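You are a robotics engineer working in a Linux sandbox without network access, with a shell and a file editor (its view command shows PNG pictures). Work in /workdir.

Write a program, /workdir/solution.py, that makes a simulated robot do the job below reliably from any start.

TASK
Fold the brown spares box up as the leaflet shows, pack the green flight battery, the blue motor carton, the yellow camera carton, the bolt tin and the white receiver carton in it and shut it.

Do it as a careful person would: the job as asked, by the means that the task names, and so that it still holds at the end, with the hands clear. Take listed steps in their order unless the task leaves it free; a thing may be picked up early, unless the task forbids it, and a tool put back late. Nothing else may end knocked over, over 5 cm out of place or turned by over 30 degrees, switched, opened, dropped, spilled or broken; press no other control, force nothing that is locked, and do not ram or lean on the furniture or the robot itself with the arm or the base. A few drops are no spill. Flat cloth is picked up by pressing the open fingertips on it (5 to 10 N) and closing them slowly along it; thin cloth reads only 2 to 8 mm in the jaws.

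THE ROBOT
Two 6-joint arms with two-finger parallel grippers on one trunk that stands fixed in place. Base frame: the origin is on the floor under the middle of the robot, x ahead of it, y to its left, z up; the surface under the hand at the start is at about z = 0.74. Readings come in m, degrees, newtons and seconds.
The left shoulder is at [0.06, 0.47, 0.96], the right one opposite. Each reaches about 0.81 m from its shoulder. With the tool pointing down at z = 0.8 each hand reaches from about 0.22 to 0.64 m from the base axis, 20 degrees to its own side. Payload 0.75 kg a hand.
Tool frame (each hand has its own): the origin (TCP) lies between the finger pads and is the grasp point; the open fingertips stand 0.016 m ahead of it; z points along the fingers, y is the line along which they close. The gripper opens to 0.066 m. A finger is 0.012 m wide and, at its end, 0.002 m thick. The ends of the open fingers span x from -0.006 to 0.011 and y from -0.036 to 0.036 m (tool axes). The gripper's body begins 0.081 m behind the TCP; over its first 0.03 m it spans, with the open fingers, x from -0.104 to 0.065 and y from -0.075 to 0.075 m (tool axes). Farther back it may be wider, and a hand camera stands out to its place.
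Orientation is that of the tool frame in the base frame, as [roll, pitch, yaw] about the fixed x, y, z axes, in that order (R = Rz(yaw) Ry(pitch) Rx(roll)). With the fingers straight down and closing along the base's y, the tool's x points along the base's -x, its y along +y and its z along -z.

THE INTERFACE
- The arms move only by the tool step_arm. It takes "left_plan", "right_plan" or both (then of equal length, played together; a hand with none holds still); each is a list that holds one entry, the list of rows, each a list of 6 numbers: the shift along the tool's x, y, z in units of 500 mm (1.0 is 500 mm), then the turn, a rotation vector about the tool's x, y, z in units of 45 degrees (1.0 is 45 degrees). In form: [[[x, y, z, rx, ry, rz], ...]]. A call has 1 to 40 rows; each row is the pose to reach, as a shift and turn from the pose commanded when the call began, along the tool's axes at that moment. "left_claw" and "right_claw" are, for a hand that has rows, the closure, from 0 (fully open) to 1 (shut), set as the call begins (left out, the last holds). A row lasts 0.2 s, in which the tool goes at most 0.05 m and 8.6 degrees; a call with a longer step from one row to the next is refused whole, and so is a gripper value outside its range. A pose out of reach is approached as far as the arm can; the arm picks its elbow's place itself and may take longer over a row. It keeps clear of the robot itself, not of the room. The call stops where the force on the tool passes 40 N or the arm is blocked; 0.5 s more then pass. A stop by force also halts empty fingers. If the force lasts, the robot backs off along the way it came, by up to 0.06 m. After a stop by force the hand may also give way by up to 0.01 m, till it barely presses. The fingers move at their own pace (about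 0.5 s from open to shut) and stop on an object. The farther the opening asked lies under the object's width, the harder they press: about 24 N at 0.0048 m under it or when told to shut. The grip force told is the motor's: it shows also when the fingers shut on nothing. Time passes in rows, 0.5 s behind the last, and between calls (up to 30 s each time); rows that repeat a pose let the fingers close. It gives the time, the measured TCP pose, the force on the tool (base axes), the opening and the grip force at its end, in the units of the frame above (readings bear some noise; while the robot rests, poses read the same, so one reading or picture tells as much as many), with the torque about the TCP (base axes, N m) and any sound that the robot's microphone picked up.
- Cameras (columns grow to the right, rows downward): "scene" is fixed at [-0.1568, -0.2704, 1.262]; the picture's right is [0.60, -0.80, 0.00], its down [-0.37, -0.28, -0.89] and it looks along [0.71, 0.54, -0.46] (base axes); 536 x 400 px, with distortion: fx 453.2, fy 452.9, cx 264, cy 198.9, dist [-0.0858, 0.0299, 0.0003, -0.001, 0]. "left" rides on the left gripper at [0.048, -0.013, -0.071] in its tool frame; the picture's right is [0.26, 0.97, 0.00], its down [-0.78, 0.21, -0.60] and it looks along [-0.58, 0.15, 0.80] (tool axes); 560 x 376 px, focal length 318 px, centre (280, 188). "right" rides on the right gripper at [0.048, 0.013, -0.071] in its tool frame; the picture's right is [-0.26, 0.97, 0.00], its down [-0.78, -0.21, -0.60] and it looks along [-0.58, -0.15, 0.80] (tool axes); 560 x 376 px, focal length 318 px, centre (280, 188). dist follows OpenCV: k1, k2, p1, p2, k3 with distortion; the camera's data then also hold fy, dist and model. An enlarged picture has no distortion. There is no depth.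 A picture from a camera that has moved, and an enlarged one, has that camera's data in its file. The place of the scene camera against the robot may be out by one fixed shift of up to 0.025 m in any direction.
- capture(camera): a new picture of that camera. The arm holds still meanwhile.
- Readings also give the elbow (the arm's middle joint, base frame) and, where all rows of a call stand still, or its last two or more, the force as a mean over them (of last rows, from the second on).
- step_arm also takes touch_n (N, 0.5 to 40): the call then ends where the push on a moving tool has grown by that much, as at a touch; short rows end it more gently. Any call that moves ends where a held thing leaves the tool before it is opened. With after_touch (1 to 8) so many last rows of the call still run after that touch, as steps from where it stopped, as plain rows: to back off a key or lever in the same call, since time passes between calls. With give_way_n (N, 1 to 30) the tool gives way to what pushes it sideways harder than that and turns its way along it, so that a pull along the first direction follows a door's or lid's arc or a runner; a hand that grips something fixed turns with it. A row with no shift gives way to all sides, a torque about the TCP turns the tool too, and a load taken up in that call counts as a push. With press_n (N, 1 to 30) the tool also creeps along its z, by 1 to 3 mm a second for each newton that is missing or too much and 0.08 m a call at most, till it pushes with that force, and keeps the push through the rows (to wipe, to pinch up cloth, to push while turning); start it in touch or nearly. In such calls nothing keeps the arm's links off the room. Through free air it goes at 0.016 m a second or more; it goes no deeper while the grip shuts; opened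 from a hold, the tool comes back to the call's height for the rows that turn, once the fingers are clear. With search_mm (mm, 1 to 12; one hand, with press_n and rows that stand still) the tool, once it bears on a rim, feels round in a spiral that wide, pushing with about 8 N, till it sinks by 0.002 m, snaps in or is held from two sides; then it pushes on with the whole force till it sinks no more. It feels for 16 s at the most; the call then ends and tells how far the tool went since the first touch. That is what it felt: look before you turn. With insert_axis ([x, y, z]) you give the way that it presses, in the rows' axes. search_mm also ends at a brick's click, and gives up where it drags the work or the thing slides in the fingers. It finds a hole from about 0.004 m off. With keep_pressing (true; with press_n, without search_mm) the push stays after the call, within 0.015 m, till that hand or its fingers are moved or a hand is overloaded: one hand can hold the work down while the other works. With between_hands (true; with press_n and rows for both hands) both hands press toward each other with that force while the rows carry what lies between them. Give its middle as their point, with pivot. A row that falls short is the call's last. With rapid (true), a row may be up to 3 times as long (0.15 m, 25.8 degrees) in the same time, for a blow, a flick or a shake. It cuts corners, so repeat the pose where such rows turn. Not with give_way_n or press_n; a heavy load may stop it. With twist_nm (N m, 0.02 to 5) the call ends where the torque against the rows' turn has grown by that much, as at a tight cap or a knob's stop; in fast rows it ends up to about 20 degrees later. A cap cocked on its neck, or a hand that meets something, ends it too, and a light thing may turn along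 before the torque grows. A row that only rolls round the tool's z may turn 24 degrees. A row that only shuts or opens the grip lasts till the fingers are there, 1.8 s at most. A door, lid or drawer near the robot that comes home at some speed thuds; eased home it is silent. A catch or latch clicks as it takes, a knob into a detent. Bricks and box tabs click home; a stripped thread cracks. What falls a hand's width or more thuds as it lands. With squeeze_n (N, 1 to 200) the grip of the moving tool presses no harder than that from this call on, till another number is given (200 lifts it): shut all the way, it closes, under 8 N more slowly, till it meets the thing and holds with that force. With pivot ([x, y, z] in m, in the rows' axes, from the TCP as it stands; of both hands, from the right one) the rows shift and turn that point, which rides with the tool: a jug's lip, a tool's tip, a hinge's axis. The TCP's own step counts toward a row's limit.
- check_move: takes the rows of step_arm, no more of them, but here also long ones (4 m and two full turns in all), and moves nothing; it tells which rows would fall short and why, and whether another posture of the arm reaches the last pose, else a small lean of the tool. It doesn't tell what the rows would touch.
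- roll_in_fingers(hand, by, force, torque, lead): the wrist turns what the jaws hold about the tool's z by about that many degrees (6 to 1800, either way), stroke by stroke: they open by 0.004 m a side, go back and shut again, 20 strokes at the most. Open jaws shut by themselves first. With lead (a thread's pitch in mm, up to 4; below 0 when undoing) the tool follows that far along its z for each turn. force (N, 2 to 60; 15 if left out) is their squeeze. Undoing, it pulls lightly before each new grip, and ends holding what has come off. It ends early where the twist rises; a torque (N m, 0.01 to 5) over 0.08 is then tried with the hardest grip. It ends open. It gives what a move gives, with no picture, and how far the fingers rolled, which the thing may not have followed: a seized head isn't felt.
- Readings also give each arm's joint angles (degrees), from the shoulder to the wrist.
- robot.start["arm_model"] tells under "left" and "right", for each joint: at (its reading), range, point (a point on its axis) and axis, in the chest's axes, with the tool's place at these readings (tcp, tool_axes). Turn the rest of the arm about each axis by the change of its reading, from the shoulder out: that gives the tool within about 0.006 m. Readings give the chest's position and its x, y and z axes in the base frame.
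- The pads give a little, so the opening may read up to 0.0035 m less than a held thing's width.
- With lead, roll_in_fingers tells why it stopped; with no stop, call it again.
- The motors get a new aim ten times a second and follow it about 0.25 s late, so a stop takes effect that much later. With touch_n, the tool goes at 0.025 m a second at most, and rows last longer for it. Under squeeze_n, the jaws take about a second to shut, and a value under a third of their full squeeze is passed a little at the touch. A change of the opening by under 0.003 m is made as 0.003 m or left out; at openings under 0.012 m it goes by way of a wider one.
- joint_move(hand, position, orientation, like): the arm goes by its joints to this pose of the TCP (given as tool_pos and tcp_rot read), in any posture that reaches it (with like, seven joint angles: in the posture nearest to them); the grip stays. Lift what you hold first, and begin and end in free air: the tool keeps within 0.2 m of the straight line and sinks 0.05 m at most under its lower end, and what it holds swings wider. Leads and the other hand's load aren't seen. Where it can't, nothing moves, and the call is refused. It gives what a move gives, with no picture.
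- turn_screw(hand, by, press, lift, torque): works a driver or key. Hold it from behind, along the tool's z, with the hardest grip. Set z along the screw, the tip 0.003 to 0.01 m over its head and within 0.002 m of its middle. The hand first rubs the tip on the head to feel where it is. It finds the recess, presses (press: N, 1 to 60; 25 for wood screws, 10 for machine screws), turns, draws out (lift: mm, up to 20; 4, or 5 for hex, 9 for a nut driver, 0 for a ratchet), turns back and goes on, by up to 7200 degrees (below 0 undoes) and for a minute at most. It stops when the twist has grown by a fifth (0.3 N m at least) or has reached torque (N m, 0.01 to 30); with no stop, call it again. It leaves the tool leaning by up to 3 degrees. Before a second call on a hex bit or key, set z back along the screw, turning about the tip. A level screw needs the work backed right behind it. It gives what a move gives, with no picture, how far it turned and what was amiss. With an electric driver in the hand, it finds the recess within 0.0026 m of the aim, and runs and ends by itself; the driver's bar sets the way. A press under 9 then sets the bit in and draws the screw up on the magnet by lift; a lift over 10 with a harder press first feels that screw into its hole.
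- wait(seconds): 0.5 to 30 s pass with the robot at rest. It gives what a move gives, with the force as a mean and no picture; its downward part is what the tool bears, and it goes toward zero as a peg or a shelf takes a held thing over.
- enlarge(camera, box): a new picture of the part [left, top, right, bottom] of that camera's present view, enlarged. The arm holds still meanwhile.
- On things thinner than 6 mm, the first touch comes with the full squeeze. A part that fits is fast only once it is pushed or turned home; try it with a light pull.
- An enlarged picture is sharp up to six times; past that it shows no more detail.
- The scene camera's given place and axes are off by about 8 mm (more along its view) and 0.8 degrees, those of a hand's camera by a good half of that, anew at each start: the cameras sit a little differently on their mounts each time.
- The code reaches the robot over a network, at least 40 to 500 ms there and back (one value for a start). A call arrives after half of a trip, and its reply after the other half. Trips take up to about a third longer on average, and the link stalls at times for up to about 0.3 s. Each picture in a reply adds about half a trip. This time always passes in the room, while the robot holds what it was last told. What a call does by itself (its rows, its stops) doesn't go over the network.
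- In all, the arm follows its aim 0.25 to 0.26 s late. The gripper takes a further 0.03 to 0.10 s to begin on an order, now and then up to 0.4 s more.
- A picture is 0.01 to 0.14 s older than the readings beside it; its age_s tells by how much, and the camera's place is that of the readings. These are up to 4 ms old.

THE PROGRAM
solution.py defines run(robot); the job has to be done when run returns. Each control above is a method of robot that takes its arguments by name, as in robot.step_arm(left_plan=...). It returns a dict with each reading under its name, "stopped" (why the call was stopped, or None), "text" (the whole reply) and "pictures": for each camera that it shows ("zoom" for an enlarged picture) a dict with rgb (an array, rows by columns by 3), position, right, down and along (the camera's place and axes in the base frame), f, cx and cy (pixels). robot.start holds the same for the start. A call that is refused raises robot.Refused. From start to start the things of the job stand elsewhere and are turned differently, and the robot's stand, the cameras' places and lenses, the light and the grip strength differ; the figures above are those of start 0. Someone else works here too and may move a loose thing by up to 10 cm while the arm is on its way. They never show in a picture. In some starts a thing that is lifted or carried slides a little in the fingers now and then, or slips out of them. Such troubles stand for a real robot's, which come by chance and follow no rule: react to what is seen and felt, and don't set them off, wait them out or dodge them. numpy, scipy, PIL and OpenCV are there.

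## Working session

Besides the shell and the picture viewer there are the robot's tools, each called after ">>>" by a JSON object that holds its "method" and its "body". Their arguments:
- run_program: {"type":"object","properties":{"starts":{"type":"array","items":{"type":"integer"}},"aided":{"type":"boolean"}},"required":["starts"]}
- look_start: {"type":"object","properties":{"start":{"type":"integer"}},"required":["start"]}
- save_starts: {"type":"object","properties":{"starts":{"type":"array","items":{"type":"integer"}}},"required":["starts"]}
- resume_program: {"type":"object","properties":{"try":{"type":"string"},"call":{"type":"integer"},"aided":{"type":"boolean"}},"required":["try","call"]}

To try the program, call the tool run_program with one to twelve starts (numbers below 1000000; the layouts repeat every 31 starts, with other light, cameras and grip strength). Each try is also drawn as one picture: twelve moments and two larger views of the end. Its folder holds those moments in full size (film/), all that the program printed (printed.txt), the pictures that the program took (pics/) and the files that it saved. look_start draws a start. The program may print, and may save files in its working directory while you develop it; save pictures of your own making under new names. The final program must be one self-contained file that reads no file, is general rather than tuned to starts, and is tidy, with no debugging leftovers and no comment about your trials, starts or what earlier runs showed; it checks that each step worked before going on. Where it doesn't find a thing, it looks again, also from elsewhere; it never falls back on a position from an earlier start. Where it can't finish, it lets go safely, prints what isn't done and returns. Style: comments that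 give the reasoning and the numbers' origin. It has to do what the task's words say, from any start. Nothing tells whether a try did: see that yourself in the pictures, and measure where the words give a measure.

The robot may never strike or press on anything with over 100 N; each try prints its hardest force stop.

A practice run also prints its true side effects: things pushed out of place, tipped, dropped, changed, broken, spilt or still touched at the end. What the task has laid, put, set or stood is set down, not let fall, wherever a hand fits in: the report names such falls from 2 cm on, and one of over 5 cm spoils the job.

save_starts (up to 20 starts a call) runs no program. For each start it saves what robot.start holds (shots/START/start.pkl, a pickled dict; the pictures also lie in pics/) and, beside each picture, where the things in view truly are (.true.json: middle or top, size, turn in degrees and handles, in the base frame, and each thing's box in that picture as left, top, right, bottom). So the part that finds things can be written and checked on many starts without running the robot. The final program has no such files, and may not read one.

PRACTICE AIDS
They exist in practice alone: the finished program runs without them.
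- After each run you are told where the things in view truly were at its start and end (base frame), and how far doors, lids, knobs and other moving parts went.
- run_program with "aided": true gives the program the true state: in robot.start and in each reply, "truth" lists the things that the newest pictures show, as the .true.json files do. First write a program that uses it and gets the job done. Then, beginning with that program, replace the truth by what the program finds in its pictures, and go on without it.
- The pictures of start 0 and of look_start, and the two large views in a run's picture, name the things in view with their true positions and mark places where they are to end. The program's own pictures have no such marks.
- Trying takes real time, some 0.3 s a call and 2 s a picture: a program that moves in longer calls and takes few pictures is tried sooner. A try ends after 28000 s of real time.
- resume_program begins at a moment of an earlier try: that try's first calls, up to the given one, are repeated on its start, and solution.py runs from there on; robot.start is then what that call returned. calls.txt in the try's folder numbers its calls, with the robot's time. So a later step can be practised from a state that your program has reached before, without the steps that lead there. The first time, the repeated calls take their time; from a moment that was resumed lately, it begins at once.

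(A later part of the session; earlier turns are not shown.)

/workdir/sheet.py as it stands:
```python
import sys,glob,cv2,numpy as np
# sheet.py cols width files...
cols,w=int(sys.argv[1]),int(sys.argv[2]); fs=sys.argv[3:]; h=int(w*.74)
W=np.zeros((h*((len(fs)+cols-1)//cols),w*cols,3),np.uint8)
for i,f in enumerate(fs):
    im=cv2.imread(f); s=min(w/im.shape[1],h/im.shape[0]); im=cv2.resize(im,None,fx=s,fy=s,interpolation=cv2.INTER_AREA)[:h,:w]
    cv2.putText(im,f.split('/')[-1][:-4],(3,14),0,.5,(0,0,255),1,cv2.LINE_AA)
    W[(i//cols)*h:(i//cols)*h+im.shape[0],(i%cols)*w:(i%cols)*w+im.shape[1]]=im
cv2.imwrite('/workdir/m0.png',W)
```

>>> {"method": "run_program", "body": {"starts": [1,20,24,26], "aided": true}}

```text
start 1: the program ran to its end; ended at 208 s after 84 calls; force stops 0; side effects: none; picture: runs/068_start1/film.png
truly, at the start (base frame, m): brown spares box middle [0.386, 0.277, 0.741], turned 167.0 degrees; green flight battery middle [0.452, -0.177, 0.76], turned -77.0 degrees; brown spares box inside top [0.386, 0.275, 0.743], turned 167.0 degrees; blue motor carton middle [0.322, -0.189, 0.759], turned -76.0 degrees; yellow camera carton middle [0.396, -0.227, 0.759], turned -85.0 degrees; bolt tin middle [0.521, -0.212, 0.756], turned -80.0 degrees; white receiver carton middle [0.553, -0.141, 0.756], turned -86.0 degrees; brown spares box lid flap middle [0.307, -0.051, 0.741], turned to 0.0 degrees (shut 90.0, open 0.0); picking board middle [0.44, -0.192, 0.743], turned -80.0 degrees; brown spares box back wall middle [0.359, 0.163, 0.741], turned to -0.0 degrees (shut 90.0, open 0.0); brown spares box right back ear middle [0.24, 0.192, 0.741], turned to 0.0 degrees (shut 90.0, open 0.0); brown spares box lid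 middle [0.332, 0.054, 0.741], turned to -0.0 degrees (shut 90.0, open 0.0); brown spares box left lid wing middle [0.441, 0.024, 0.741], turned to 0.0 degrees (shut 90.0, open 0.0); brown spares box right lid wing middle [0.223, 0.077, 0.741], turned to 0.0 degrees (shut 90.0, open 0.0); brown spares box right side middle [0.267, 0.305, 0.741], turned to -0.0 degrees (shut 90.0, open 0.0); video goggles middle [0.414, -0.39, 0.766], turned -90.0 degrees
truly, at the end (base frame, m): brown spares box middle [0.412, 0.295, 0.741], turned 172.0 degrees; green flight battery middle [0.452, -0.177, 0.76], turned -77.0 degrees; brown spares box inside top [0.412, 0.294, 0.743], turned 172.0 degrees; blue motor carton middle [0.322, -0.189, 0.759], turned -76.0 degrees; yellow camera carton middle [0.396, -0.227, 0.759], turned -85.0 degrees; bolt tin middle [0.521, -0.212, 0.756], turned -80.0 degrees; white receiver carton middle [0.553, -0.141, 0.756], turned -86.0 degrees; brown spares box front wall middle [0.429, 0.412, 0.742], turned to 0.0 degrees (shut 90.0, open 0.0); brown spares box right side middle [0.291, 0.313, 0.742], turned to 0.2 degrees (shut 90.0, open 0.0); brown spares box left side middle [0.533, 0.278, 0.742], turned to 0.2 degrees (shut 90.0, open 0.0); brown spares box back wall middle [0.395, 0.179, 0.742], turned to 0.0 degrees (shut 90.0, open 0.0); brown spares box wall top middle [0.433, 0.44, 0.742], turned to -0.0 degrees (shut 90.0, open 0.0); brown spares box right front ear middle [0.308, 0.429, 0.742], turned to 0.1 degrees (shut 90.0, open 0.0); brown spares box left front ear middle [0.55, 0.394, 0.742], turned to 0.0 degrees (shut 90.0, open 0.0); brown spares box inner wall middle [0.437, 0.468, 0.742], turned to -0.0 degrees (shut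 90.0, open 0.0); brown spares box right back ear middle [0.275, 0.197, 0.742], turned to 0.2 degrees (shut 90.0, open 0.0)
truly, parts that move: brown spares box lid flap turns from 90 (shut) to 0 (open) degrees: 0 at the start, 0 to 0 on the way, 0 at the end; brown spares box back wall turns from 90 (shut) to 0 (open) degrees: -0 at the start, -0 to -0 on the way, 0 at the end; brown spares box right back ear turns from 90 (shut) to 0 (open) degrees: 0 at the start, 0 to 0.2 on the way, 0.2 at the end; brown spares box lid turns from 90 (shut) to 0 (open) degrees: -0 at the start, -0 to -0 on the way, -0 at the end; brown spares box left lid wing turns from 90 (shut) to 0 (open) degrees: 0 at the start, 0 to 0 on the way, 0 at the end; brown spares box right lid wing turns from 90 (shut) to 0 (open) degrees: 0 at the start, 0 to 0 on the way, 0 at the end; brown spares box right side turns from 90 (shut) to 0 (open) degrees: -0 at the start, -0 to 0.2 on the way, 0.2 at the end; brown spares box inner wall turns from 90 (shut) to 0 (open) degrees: -0 at the start, -0 to -0 on the way, -0 at the end

start 20: the program ran to its end; ended at 210 s after 88 calls; force stops 0; side effects: none; picture: runs/068_start20/film.png
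truly, at the start (base frame, m): brown spares box middle [0.528, 0.352, 0.741], turned 155.0 degrees; green flight battery middle [0.488, -0.131, 0.76], turned -94.0 degrees; brown spares box inside top [0.527, 0.351, 0.743], turned 155.0 degrees; blue motor carton middle [0.36, -0.104, 0.759], turned -93.0 degrees; yellow camera carton middle [0.42, -0.162, 0.759], turned -102.0 degrees; bolt tin middle [0.544, -0.185, 0.756], turned -97.0 degrees; white receiver carton middle [0.595, -0.126, 0.756], turned -103.0 degrees; brown spares box right lid wing middle [0.329, 0.188, 0.741], turned to 0.0 degrees (shut 90.0, open 0.0); brown spares box lid middle [0.432, 0.144, 0.741], turned to 0.0 degrees (shut 90.0, open 0.0); brown spares box lid flap middle [0.387, 0.046, 0.741], turned to 0.0 degrees (shut 90.0, open 0.0); brown spares box right back ear middle [0.368, 0.297, 0.741], turned to 0.0 degrees (shut 90.0, open 0.0); brown spares box back wall middle [0.479, 0.246, 0.741], turned to -0.0 degrees (shut 90.0, open 0.0); brown spares box left lid wing middle [0.532, 0.094, 0.741], turned to 0.0 degrees (shut 90.0, open 0.0); picking board middle [0.472, -0.142, 0.743], turned -97.0 degrees; video goggles middle [0.414, -0.34, 0.766], turned -90.0 degrees; brown spares box left back ear middle [0.59, 0.195, 0.741], turned to 0.0 degrees (shut 90.0, open 0.0)
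truly, at the end (base frame, m): brown spares box middle [0.438, 0.369, 0.742], turned 168.0 degrees; green flight battery middle [0.488, -0.131, 0.76], turned -94.0 degrees; brown spares box inside top [0.438, 0.368, 0.743], turned 168.0 degrees; blue motor carton middle [0.36, -0.104, 0.759], turned -93.0 degrees; yellow camera carton middle [0.42, -0.162, 0.759], turned -102.0 degrees; bolt tin middle [0.544, -0.185, 0.756], turned -97.0 degrees; white receiver carton middle [0.595, -0.126, 0.756], turned -103.0 degrees; brown spares box front wall middle [0.462, 0.484, 0.742], turned to 0.0 degrees (shut 90.0, open 0.0); brown spares box left side middle [0.558, 0.344, 0.742], turned to 0.2 degrees (shut 90.0, open 0.0); brown spares box back wall middle [0.414, 0.254, 0.742], turned to -0.0 degrees (shut 90.0, open 0.0); brown spares box right side middle [0.319, 0.394, 0.742], turned to 0.2 degrees (shut 90.0, open 0.0); brown spares box wall top middle [0.468, 0.512, 0.742], turned to 0.0 degrees (shut 90.0, open 0.0); brown spares box left front ear middle [0.582, 0.459, 0.742], turned to 0.0 degrees (shut 90.0, open 0.0); brown spares box right front ear middle [0.343, 0.509, 0.742], turned to 0.0 degrees (shut 90.0, open 0.0); brown spares box inner wall middle [0.474, 0.54, 0.742], turned to -0.0 degrees (shut 90.0, open 0.0); brown spares box left back ear middle [0.534, 0.23, 0.742], turned to 0.2 degrees (shut 90.0, open 0.0)
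truly, parts that move: brown spares box right lid wing turns from 90 (shut) to 0 (open) degrees: 0 at the start, 0 to 0 on the way, 0 at the end; brown spares box lid turns from 90 (shut) to 0 (open) degrees: 0 at the start, 0 to 0 on the way, 0 at the end; brown spares box lid flap turns from 90 (shut) to 0 (open) degrees: 0 at the start, 0 to 0 on the way, 0 at the end; brown spares box right back ear turns from 90 (shut) to 0 (open) degrees: 0 at the start, 0 to 0.2 on the way, 0.2 at the end; brown spares box back wall turns from 90 (shut) to 0 (open) degrees: -0 at the start, -0 to -0 on the way, -0 at the end; brown spares box left lid wing turns from 90 (shut) to 0 (open) degrees: 0 at the start, 0 to 0 on the way, 0 at the end; brown spares box left back ear turns from 90 (shut) to 0 (open) degrees: 0 at the start, 0 to 0.2 on the way, 0.2 at the end; brown spares box right side turns from 90 (shut) to 0 (open) degrees: 0 at the start, 0 to 0.2 on the way, 0.2 at the end

start 24: the program ran to its end; ended at 207 s after 84 calls; force stops 0; side effects: none; picture: runs/068_start24/film.png
truly, at the start (base frame, m): brown spares box middle [0.415, 0.201, 0.741], turned 169.0 degrees; green flight battery middle [0.404, -0.264, 0.76], turned 88.0 degrees; brown spares box inside top [0.415, 0.199, 0.743], turned 169.0 degrees; blue motor carton middle [0.533, -0.286, 0.759], turned 89.0 degrees; yellow camera carton middle [0.471, -0.231, 0.759], turned 80.0 degrees; bolt tin middle [0.346, -0.213, 0.756], turned 85.0 degrees; white receiver carton middle [0.297, -0.273, 0.756], turned 79.0 degrees; picking board middle [0.419, -0.253, 0.743], turned 85.0 degrees; brown spares box lid flap middle [0.353, -0.13, 0.741], turned to 0.0 degrees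 (shut 90.0, open 0.0); brown spares box back wall middle [0.393, 0.085, 0.741], turned to -0.0 degrees (shut 90.0, open 0.0); brown spares box right back ear middle [0.274, 0.108, 0.741], turned to 0.0 degrees (shut 90.0, open 0.0); brown spares box left lid wing middle [0.482, -0.048, 0.741], turned to 0.0 degrees (shut 90.0, open 0.0); brown spares box lid middle [0.373, -0.025, 0.741], turned to 0.0 degrees (shut 90.0, open 0.0); brown spares box right side middle [0.295, 0.223, 0.741], turned to 0.0 degrees (shut 90.0, open 0.0); brown spares box right lid wing middle [0.262, -0.007, 0.741], turned to 0.0 degrees (shut 90.0, open 0.0); brown spares box left back ear middle [0.513, 0.064, 0.741], turned to 0.0 degrees (shut 90.0, open 0.0)
truly, at the end (base frame, m): brown spares box middle [0.42, 0.212, 0.741], turned 170.0 degrees; green flight battery middle [0.404, -0.264, 0.76], turned 88.0 degrees; brown spares box inside top [0.42, 0.211, 0.743], turned 170.0 degrees; blue motor carton middle [0.533, -0.286, 0.759], turned 89.0 degrees; yellow camera carton middle [0.471, -0.231, 0.759], turned 80.0 degrees; bolt tin middle [0.346, -0.213, 0.756], turned 85.0 degrees; white receiver carton middle [0.297, -0.273, 0.756], turned 79.0 degrees; brown spares box front wall middle [0.441, 0.328, 0.742], turned to 0.0 degrees (shut 90.0, open 0.0); brown spares box right side middle [0.3, 0.234, 0.742], turned to 0.1 degrees (shut 90.0, open 0.0); brown spares box left side middle [0.541, 0.191, 0.742], turned to 0.0 degrees (shut 90.0, open 0.0); brown spares box wall top middle [0.446, 0.356, 0.742], turned to -0.0 degrees (shut 90.0, open 0.0); brown spares box back wall middle [0.4, 0.097, 0.741], turned to 0.0 degrees (shut 90.0, open 0.0); brown spares box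 inner wall middle [0.451, 0.384, 0.742], turned to -0.0 degrees (shut 90.0, open 0.0); brown spares box right front ear middle [0.321, 0.349, 0.742], turned to 0.0 degrees (shut 90.0, open 0.0); brown spares box left front ear middle [0.561, 0.306, 0.742], turned to 0.0 degrees (shut 90.0, open 0.0); brown spares box right back ear middle [0.28, 0.119, 0.742], turned to 0.1 degrees (shut 90.0, open 0.0)
truly, parts that move: brown spares box lid flap turns from 90 (shut) to 0 (open) degrees: 0 at the start, 0 to 0 on the way, 0 at the end; brown spares box back wall turns from 90 (shut) to 0 (open) degrees: -0 at the start, -0 to -0 on the way, 0 at the end; brown spares box right back ear turns from 90 (shut) to 0 (open) degrees: 0 at the start, 0 to 0.1 on the way, 0.1 at the end; brown spares box left lid wing turns from 90 (shut) to 0 (open) degrees: 0 at the start, 0 to 0 on the way, 0 at the end; brown spares box lid turns from 90 (shut) to 0 (open) degrees: 0 at the start, 0 to 0 on the way, 0 at the end; brown spares box right side turns from 90 (shut) to 0 (open) degrees: 0 at the start, 0 to 0.1 on the way, 0.1 at the end; brown spares box right lid wing turns from 90 (shut) to 0 (open) degrees: 0 at the start, 0 to 0 on the way, 0 at the end; brown spares box left back ear turns from 90 (shut) to 0 (open) degrees: 0 at the start, 0 to 0 on the way, 0 at the end

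start 26: the program ran to its end; ended at 189 s after 80 calls; force stops 0; side effects: none; picture: runs/068_start26/film.png
truly, at the start (base frame, m): brown spares box middle [0.469, 0.143, 0.741], turned 178.0 degrees; green flight battery middle [0.482, -0.302, 0.76], turned -91.0 degrees; brown spares box inside top [0.469, 0.141, 0.743], turned 178.0 degrees; blue motor carton middle [0.353, -0.281, 0.759], turned -90.0 degrees; yellow camera carton middle [0.415, -0.336, 0.759], turned -99.0 degrees; bolt tin middle [0.541, -0.352, 0.756], turned -94.0 degrees; white receiver carton middle [0.589, -0.291, 0.756], turned -100.0 degrees; picking board middle [0.467, -0.313, 0.743], turned -94.0 degrees; brown spares box right back ear middle [0.344, 0.03, 0.741], turned to 0.0 degrees (shut 90.0, open 0.0); purple antenna middle [0.539, -0.46, 0.773], turned -90.0 degrees; video goggles middle [0.414, -0.49, 0.766], turned -90.0 degrees; brown spares box lid flap middle [0.458, -0.194, 0.741], turned to 0.0 degrees (shut 90.0, open 0.0); brown spares box right lid wing middle [0.35, -0.086, 0.741], turned to 0.0 degrees (shut 90.0, open 0.0); brown spares box back wall middle [0.465, 0.025, 0.741], turned to -0.0 degrees (shut 90.0, open 0.0); brown spares box right side middle [0.347, 0.147, 0.741], turned to 0.0 degrees (shut 90.0, open 0.0); brown spares box lid middle [0.462, -0.086, 0.741], turned to 0.0 degrees (shut 90.0, open 0.0)
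truly, at the end (base frame, m): brown spares box middle [0.421, 0.162, 0.741], turned -178.0 degrees; green flight battery middle [0.482, -0.302, 0.76], turned -91.0 degrees; brown spares box inside top [0.421, 0.16, 0.743], turned -178.0 degrees; blue motor carton middle [0.353, -0.281, 0.759], turned -90.0 degrees; yellow camera carton middle [0.415, -0.336, 0.759], turned -99.0 degrees; bolt tin middle [0.541, -0.352, 0.756], turned -94.0 degrees; white receiver carton middle [0.589, -0.291, 0.756], turned -100.0 degrees; brown spares box right side middle [0.298, 0.158, 0.742], turned to 0.2 degrees (shut 90.0, open 0.0); brown spares box back wall middle [0.424, 0.044, 0.741], turned to 0.0 degrees (shut 90.0, open 0.0); brown spares box front wall middle [0.417, 0.279, 0.742], turned to 0.0 degrees (shut 90.0, open 0.0); brown spares box left side middle [0.543, 0.165, 0.742], turned to 0.2 degrees (shut 90.0, open 0.0); brown spares box wall top middle [0.416, 0.308, 0.742], turned to 0.0 degrees (shut 90.0, open 0.0); brown spares box right back ear middle [0.302, 0.041, 0.742], turned to 0.2 degrees (shut 90.0, open 0.0); brown spares box right front ear middle [0.295, 0.275, 0.742], turned to 0.0 degrees (shut 90.0, open 0.0); brown spares box left back ear middle [0.546, 0.049, 0.742], turned to 0.2 degrees (shut 90.0, open 0.0); brown spares box left front ear middle [0.539, 0.283, 0.742], turned to 0.0 degrees (shut 90.0, open 0.0)
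truly, parts that move: brown spares box right back ear turns from 90 (shut) to 0 (open) degrees: 0 at the start, 0 to 0.2 on the way, 0.2 at the end; brown spares box lid flap turns from 90 (shut) to 0 (open) degrees: 0 at the start, 0 to 0 on the way, 0 at the end; brown spares box right lid wing turns from 90 (shut) to 0 (open) degrees: 0 at the start, 0 to 0 on the way, 0 at the end; brown spares box back wall turns from 90 (shut) to 0 (open) degrees: -0 at the start, -0 to -0 on the way, 0 at the end; brown spares box right side turns from 90 (shut) to 0 (open) degrees: 0 at the start, 0 to 0.2 on the way, 0.2 at the end; brown spares box lid turns from 90 (shut) to 0 (open) degrees: 0 at the start, 0 to 0 on the way, 0 at the end; brown spares box left lid wing turns from 90 (shut) to 0 (open) degrees: 0 at the start, 0 to 0 on the way, 0 at the end; brown spares box inner wall turns from 90 (shut) to 0 (open) degrees: -0 at the start, -0 to -0 on the way, -0 at the end
```

```bash
cd /workdir; for d in $(ls -d runs/* | tail -4); do echo $d; cat $d/log.txt | sed 's/np.float64//g; s/  */ /g; s/<[^>]*>//g' | cut -c1-250; done; python3 sheet.py 2 640 $(for d in $(ls -d runs/* | tail -4); do echo $d/map.png; done)
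```

```text
runs/068_start1
(np.float32(0.7247374), {.Arm object at 0x7f5499485550>: 7, .Arm object at 0x7f5499490e10>: 7}, (0.7158862789941391)) 86.8 [ 5. -4.8 2.2] [array([ 0.7, -0.4, 0.2, -0. , -2.3, 1.6]), array([-0.6, -0.4, 0.2, 0.2, 0.9, -1.2])]
track [0.4 0.9 0. ]
20.0 180
z [0.3 0.4 0.9]
dragged [ 0.1 -4.7 1.2]
from [391.4 273.1] 166.0 off [0.8 1.1] -8.8 err [1.9 2.3 0. ] 207.5
runs/068_start20
(np.float32(0.86131316), {.Arm object at 0x7fe73109d550>: 7, .Arm object at 0x7fe7310a8e10>: 7}, (0.5157713831570168)) 80.0 [0.6 3.8 0.6] [array([-0.2, 0.2, -0.3, -0.4, 0.3, 1.9]), array([ 0.4, 0.1, 0. , -0.7, -1.2, -1.6])]
track [ 0.2 -0.1 0. ]
20.0 180
z [-0.5 0.1 0.8]
dragged [0.5 0.7 1.1]
from [528.7 355.7] 155.0 off [-20.1 2.7] -11.5 err [1.7 1. 0. ] 210.2
runs/068_start24
(np.float32(0.6543622), {.Arm object at 0x7f1e530b5550>: 7, .Arm object at 0x7f1e530c0e10>: 7}, (0.718622887688284)) 83.9 [-1. 5. -0.8] [array([ 1.6, 0.7, -0.3, -5.6, 0.8, 2.4]), array([-1. , 0.1, -0.2, 2.6, 1.5, -0. ])]
track [-1. 1.2 0. ]
20.0 180
z [-1.1 0.7 -0.5]
dragged [-2.1 -0.8 -0.4]
from [413. 207.1] 170.0 off [ 0.6 10.8] -10.5 err [ 0.4 -0.7 0. ] 206.6
runs/068_start26
(np.float32(0.7223463), {.Arm object at 0x7f963d7cd550>: 7, .Arm object at 0x7f963d7dce10>: 7}, (0.6803505312376008)) 81.9 [ 6.1 -1.2 0.1] [array([-0.9, 0.2, -0.1, 3. , -1.9, -5.1]), array([-0.7, -0.3, 0.5, 1. , -1.2, -1.8])]
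track [ 1. -1.1 0. ]
16.002036597251312 0
z [-1.3 0.8 1.5]
dragged [2.1 0.6 1.8]
from [476.1 140.7] 178.0 off [-7.2 1.4] 1.7 err [ 0. -1.8 0. ] 188.4
```

```bash
cd /workdir && cat parts.txt && wc -l src/*.py exp/dev.py && cat b l
```

```text
src/kin.py src/lens.py src/arm.py src/see.py src/box.py src/track.py src/bench.py src/survey.py
  265 src/arm.py
  114 src/bench.py
   56 src/blank.py
   72 src/box.py
  335 src/fold.py
  134 src/kin.py
   34 src/lens.py
  110 src/pack.py
  164 src/see.py
   30 src/shut.py
   51 src/survey.py
  144 src/track.py
   39 exp/dev.py
 1548 total
#!/bin/bash
cd /workdir; python3 build.py $(cat parts.txt) exp/dev.py "$@"; python3 -c "import ast;ast.parse(open('solution.py').read())"
#!/bin/bash
cd /workdir; rm -f m0.png; d=$(ls -d runs/* | tail -1); echo $d; cat $d/log.txt | sed 's/np.float64//g; s/  */ /g' | cut -c1-${W:-300}; ls $d/s_*.png >/dev/null 2>&1 && python3 sheet.py ${1:-4} ${2:-380} $d/s_*.png
```

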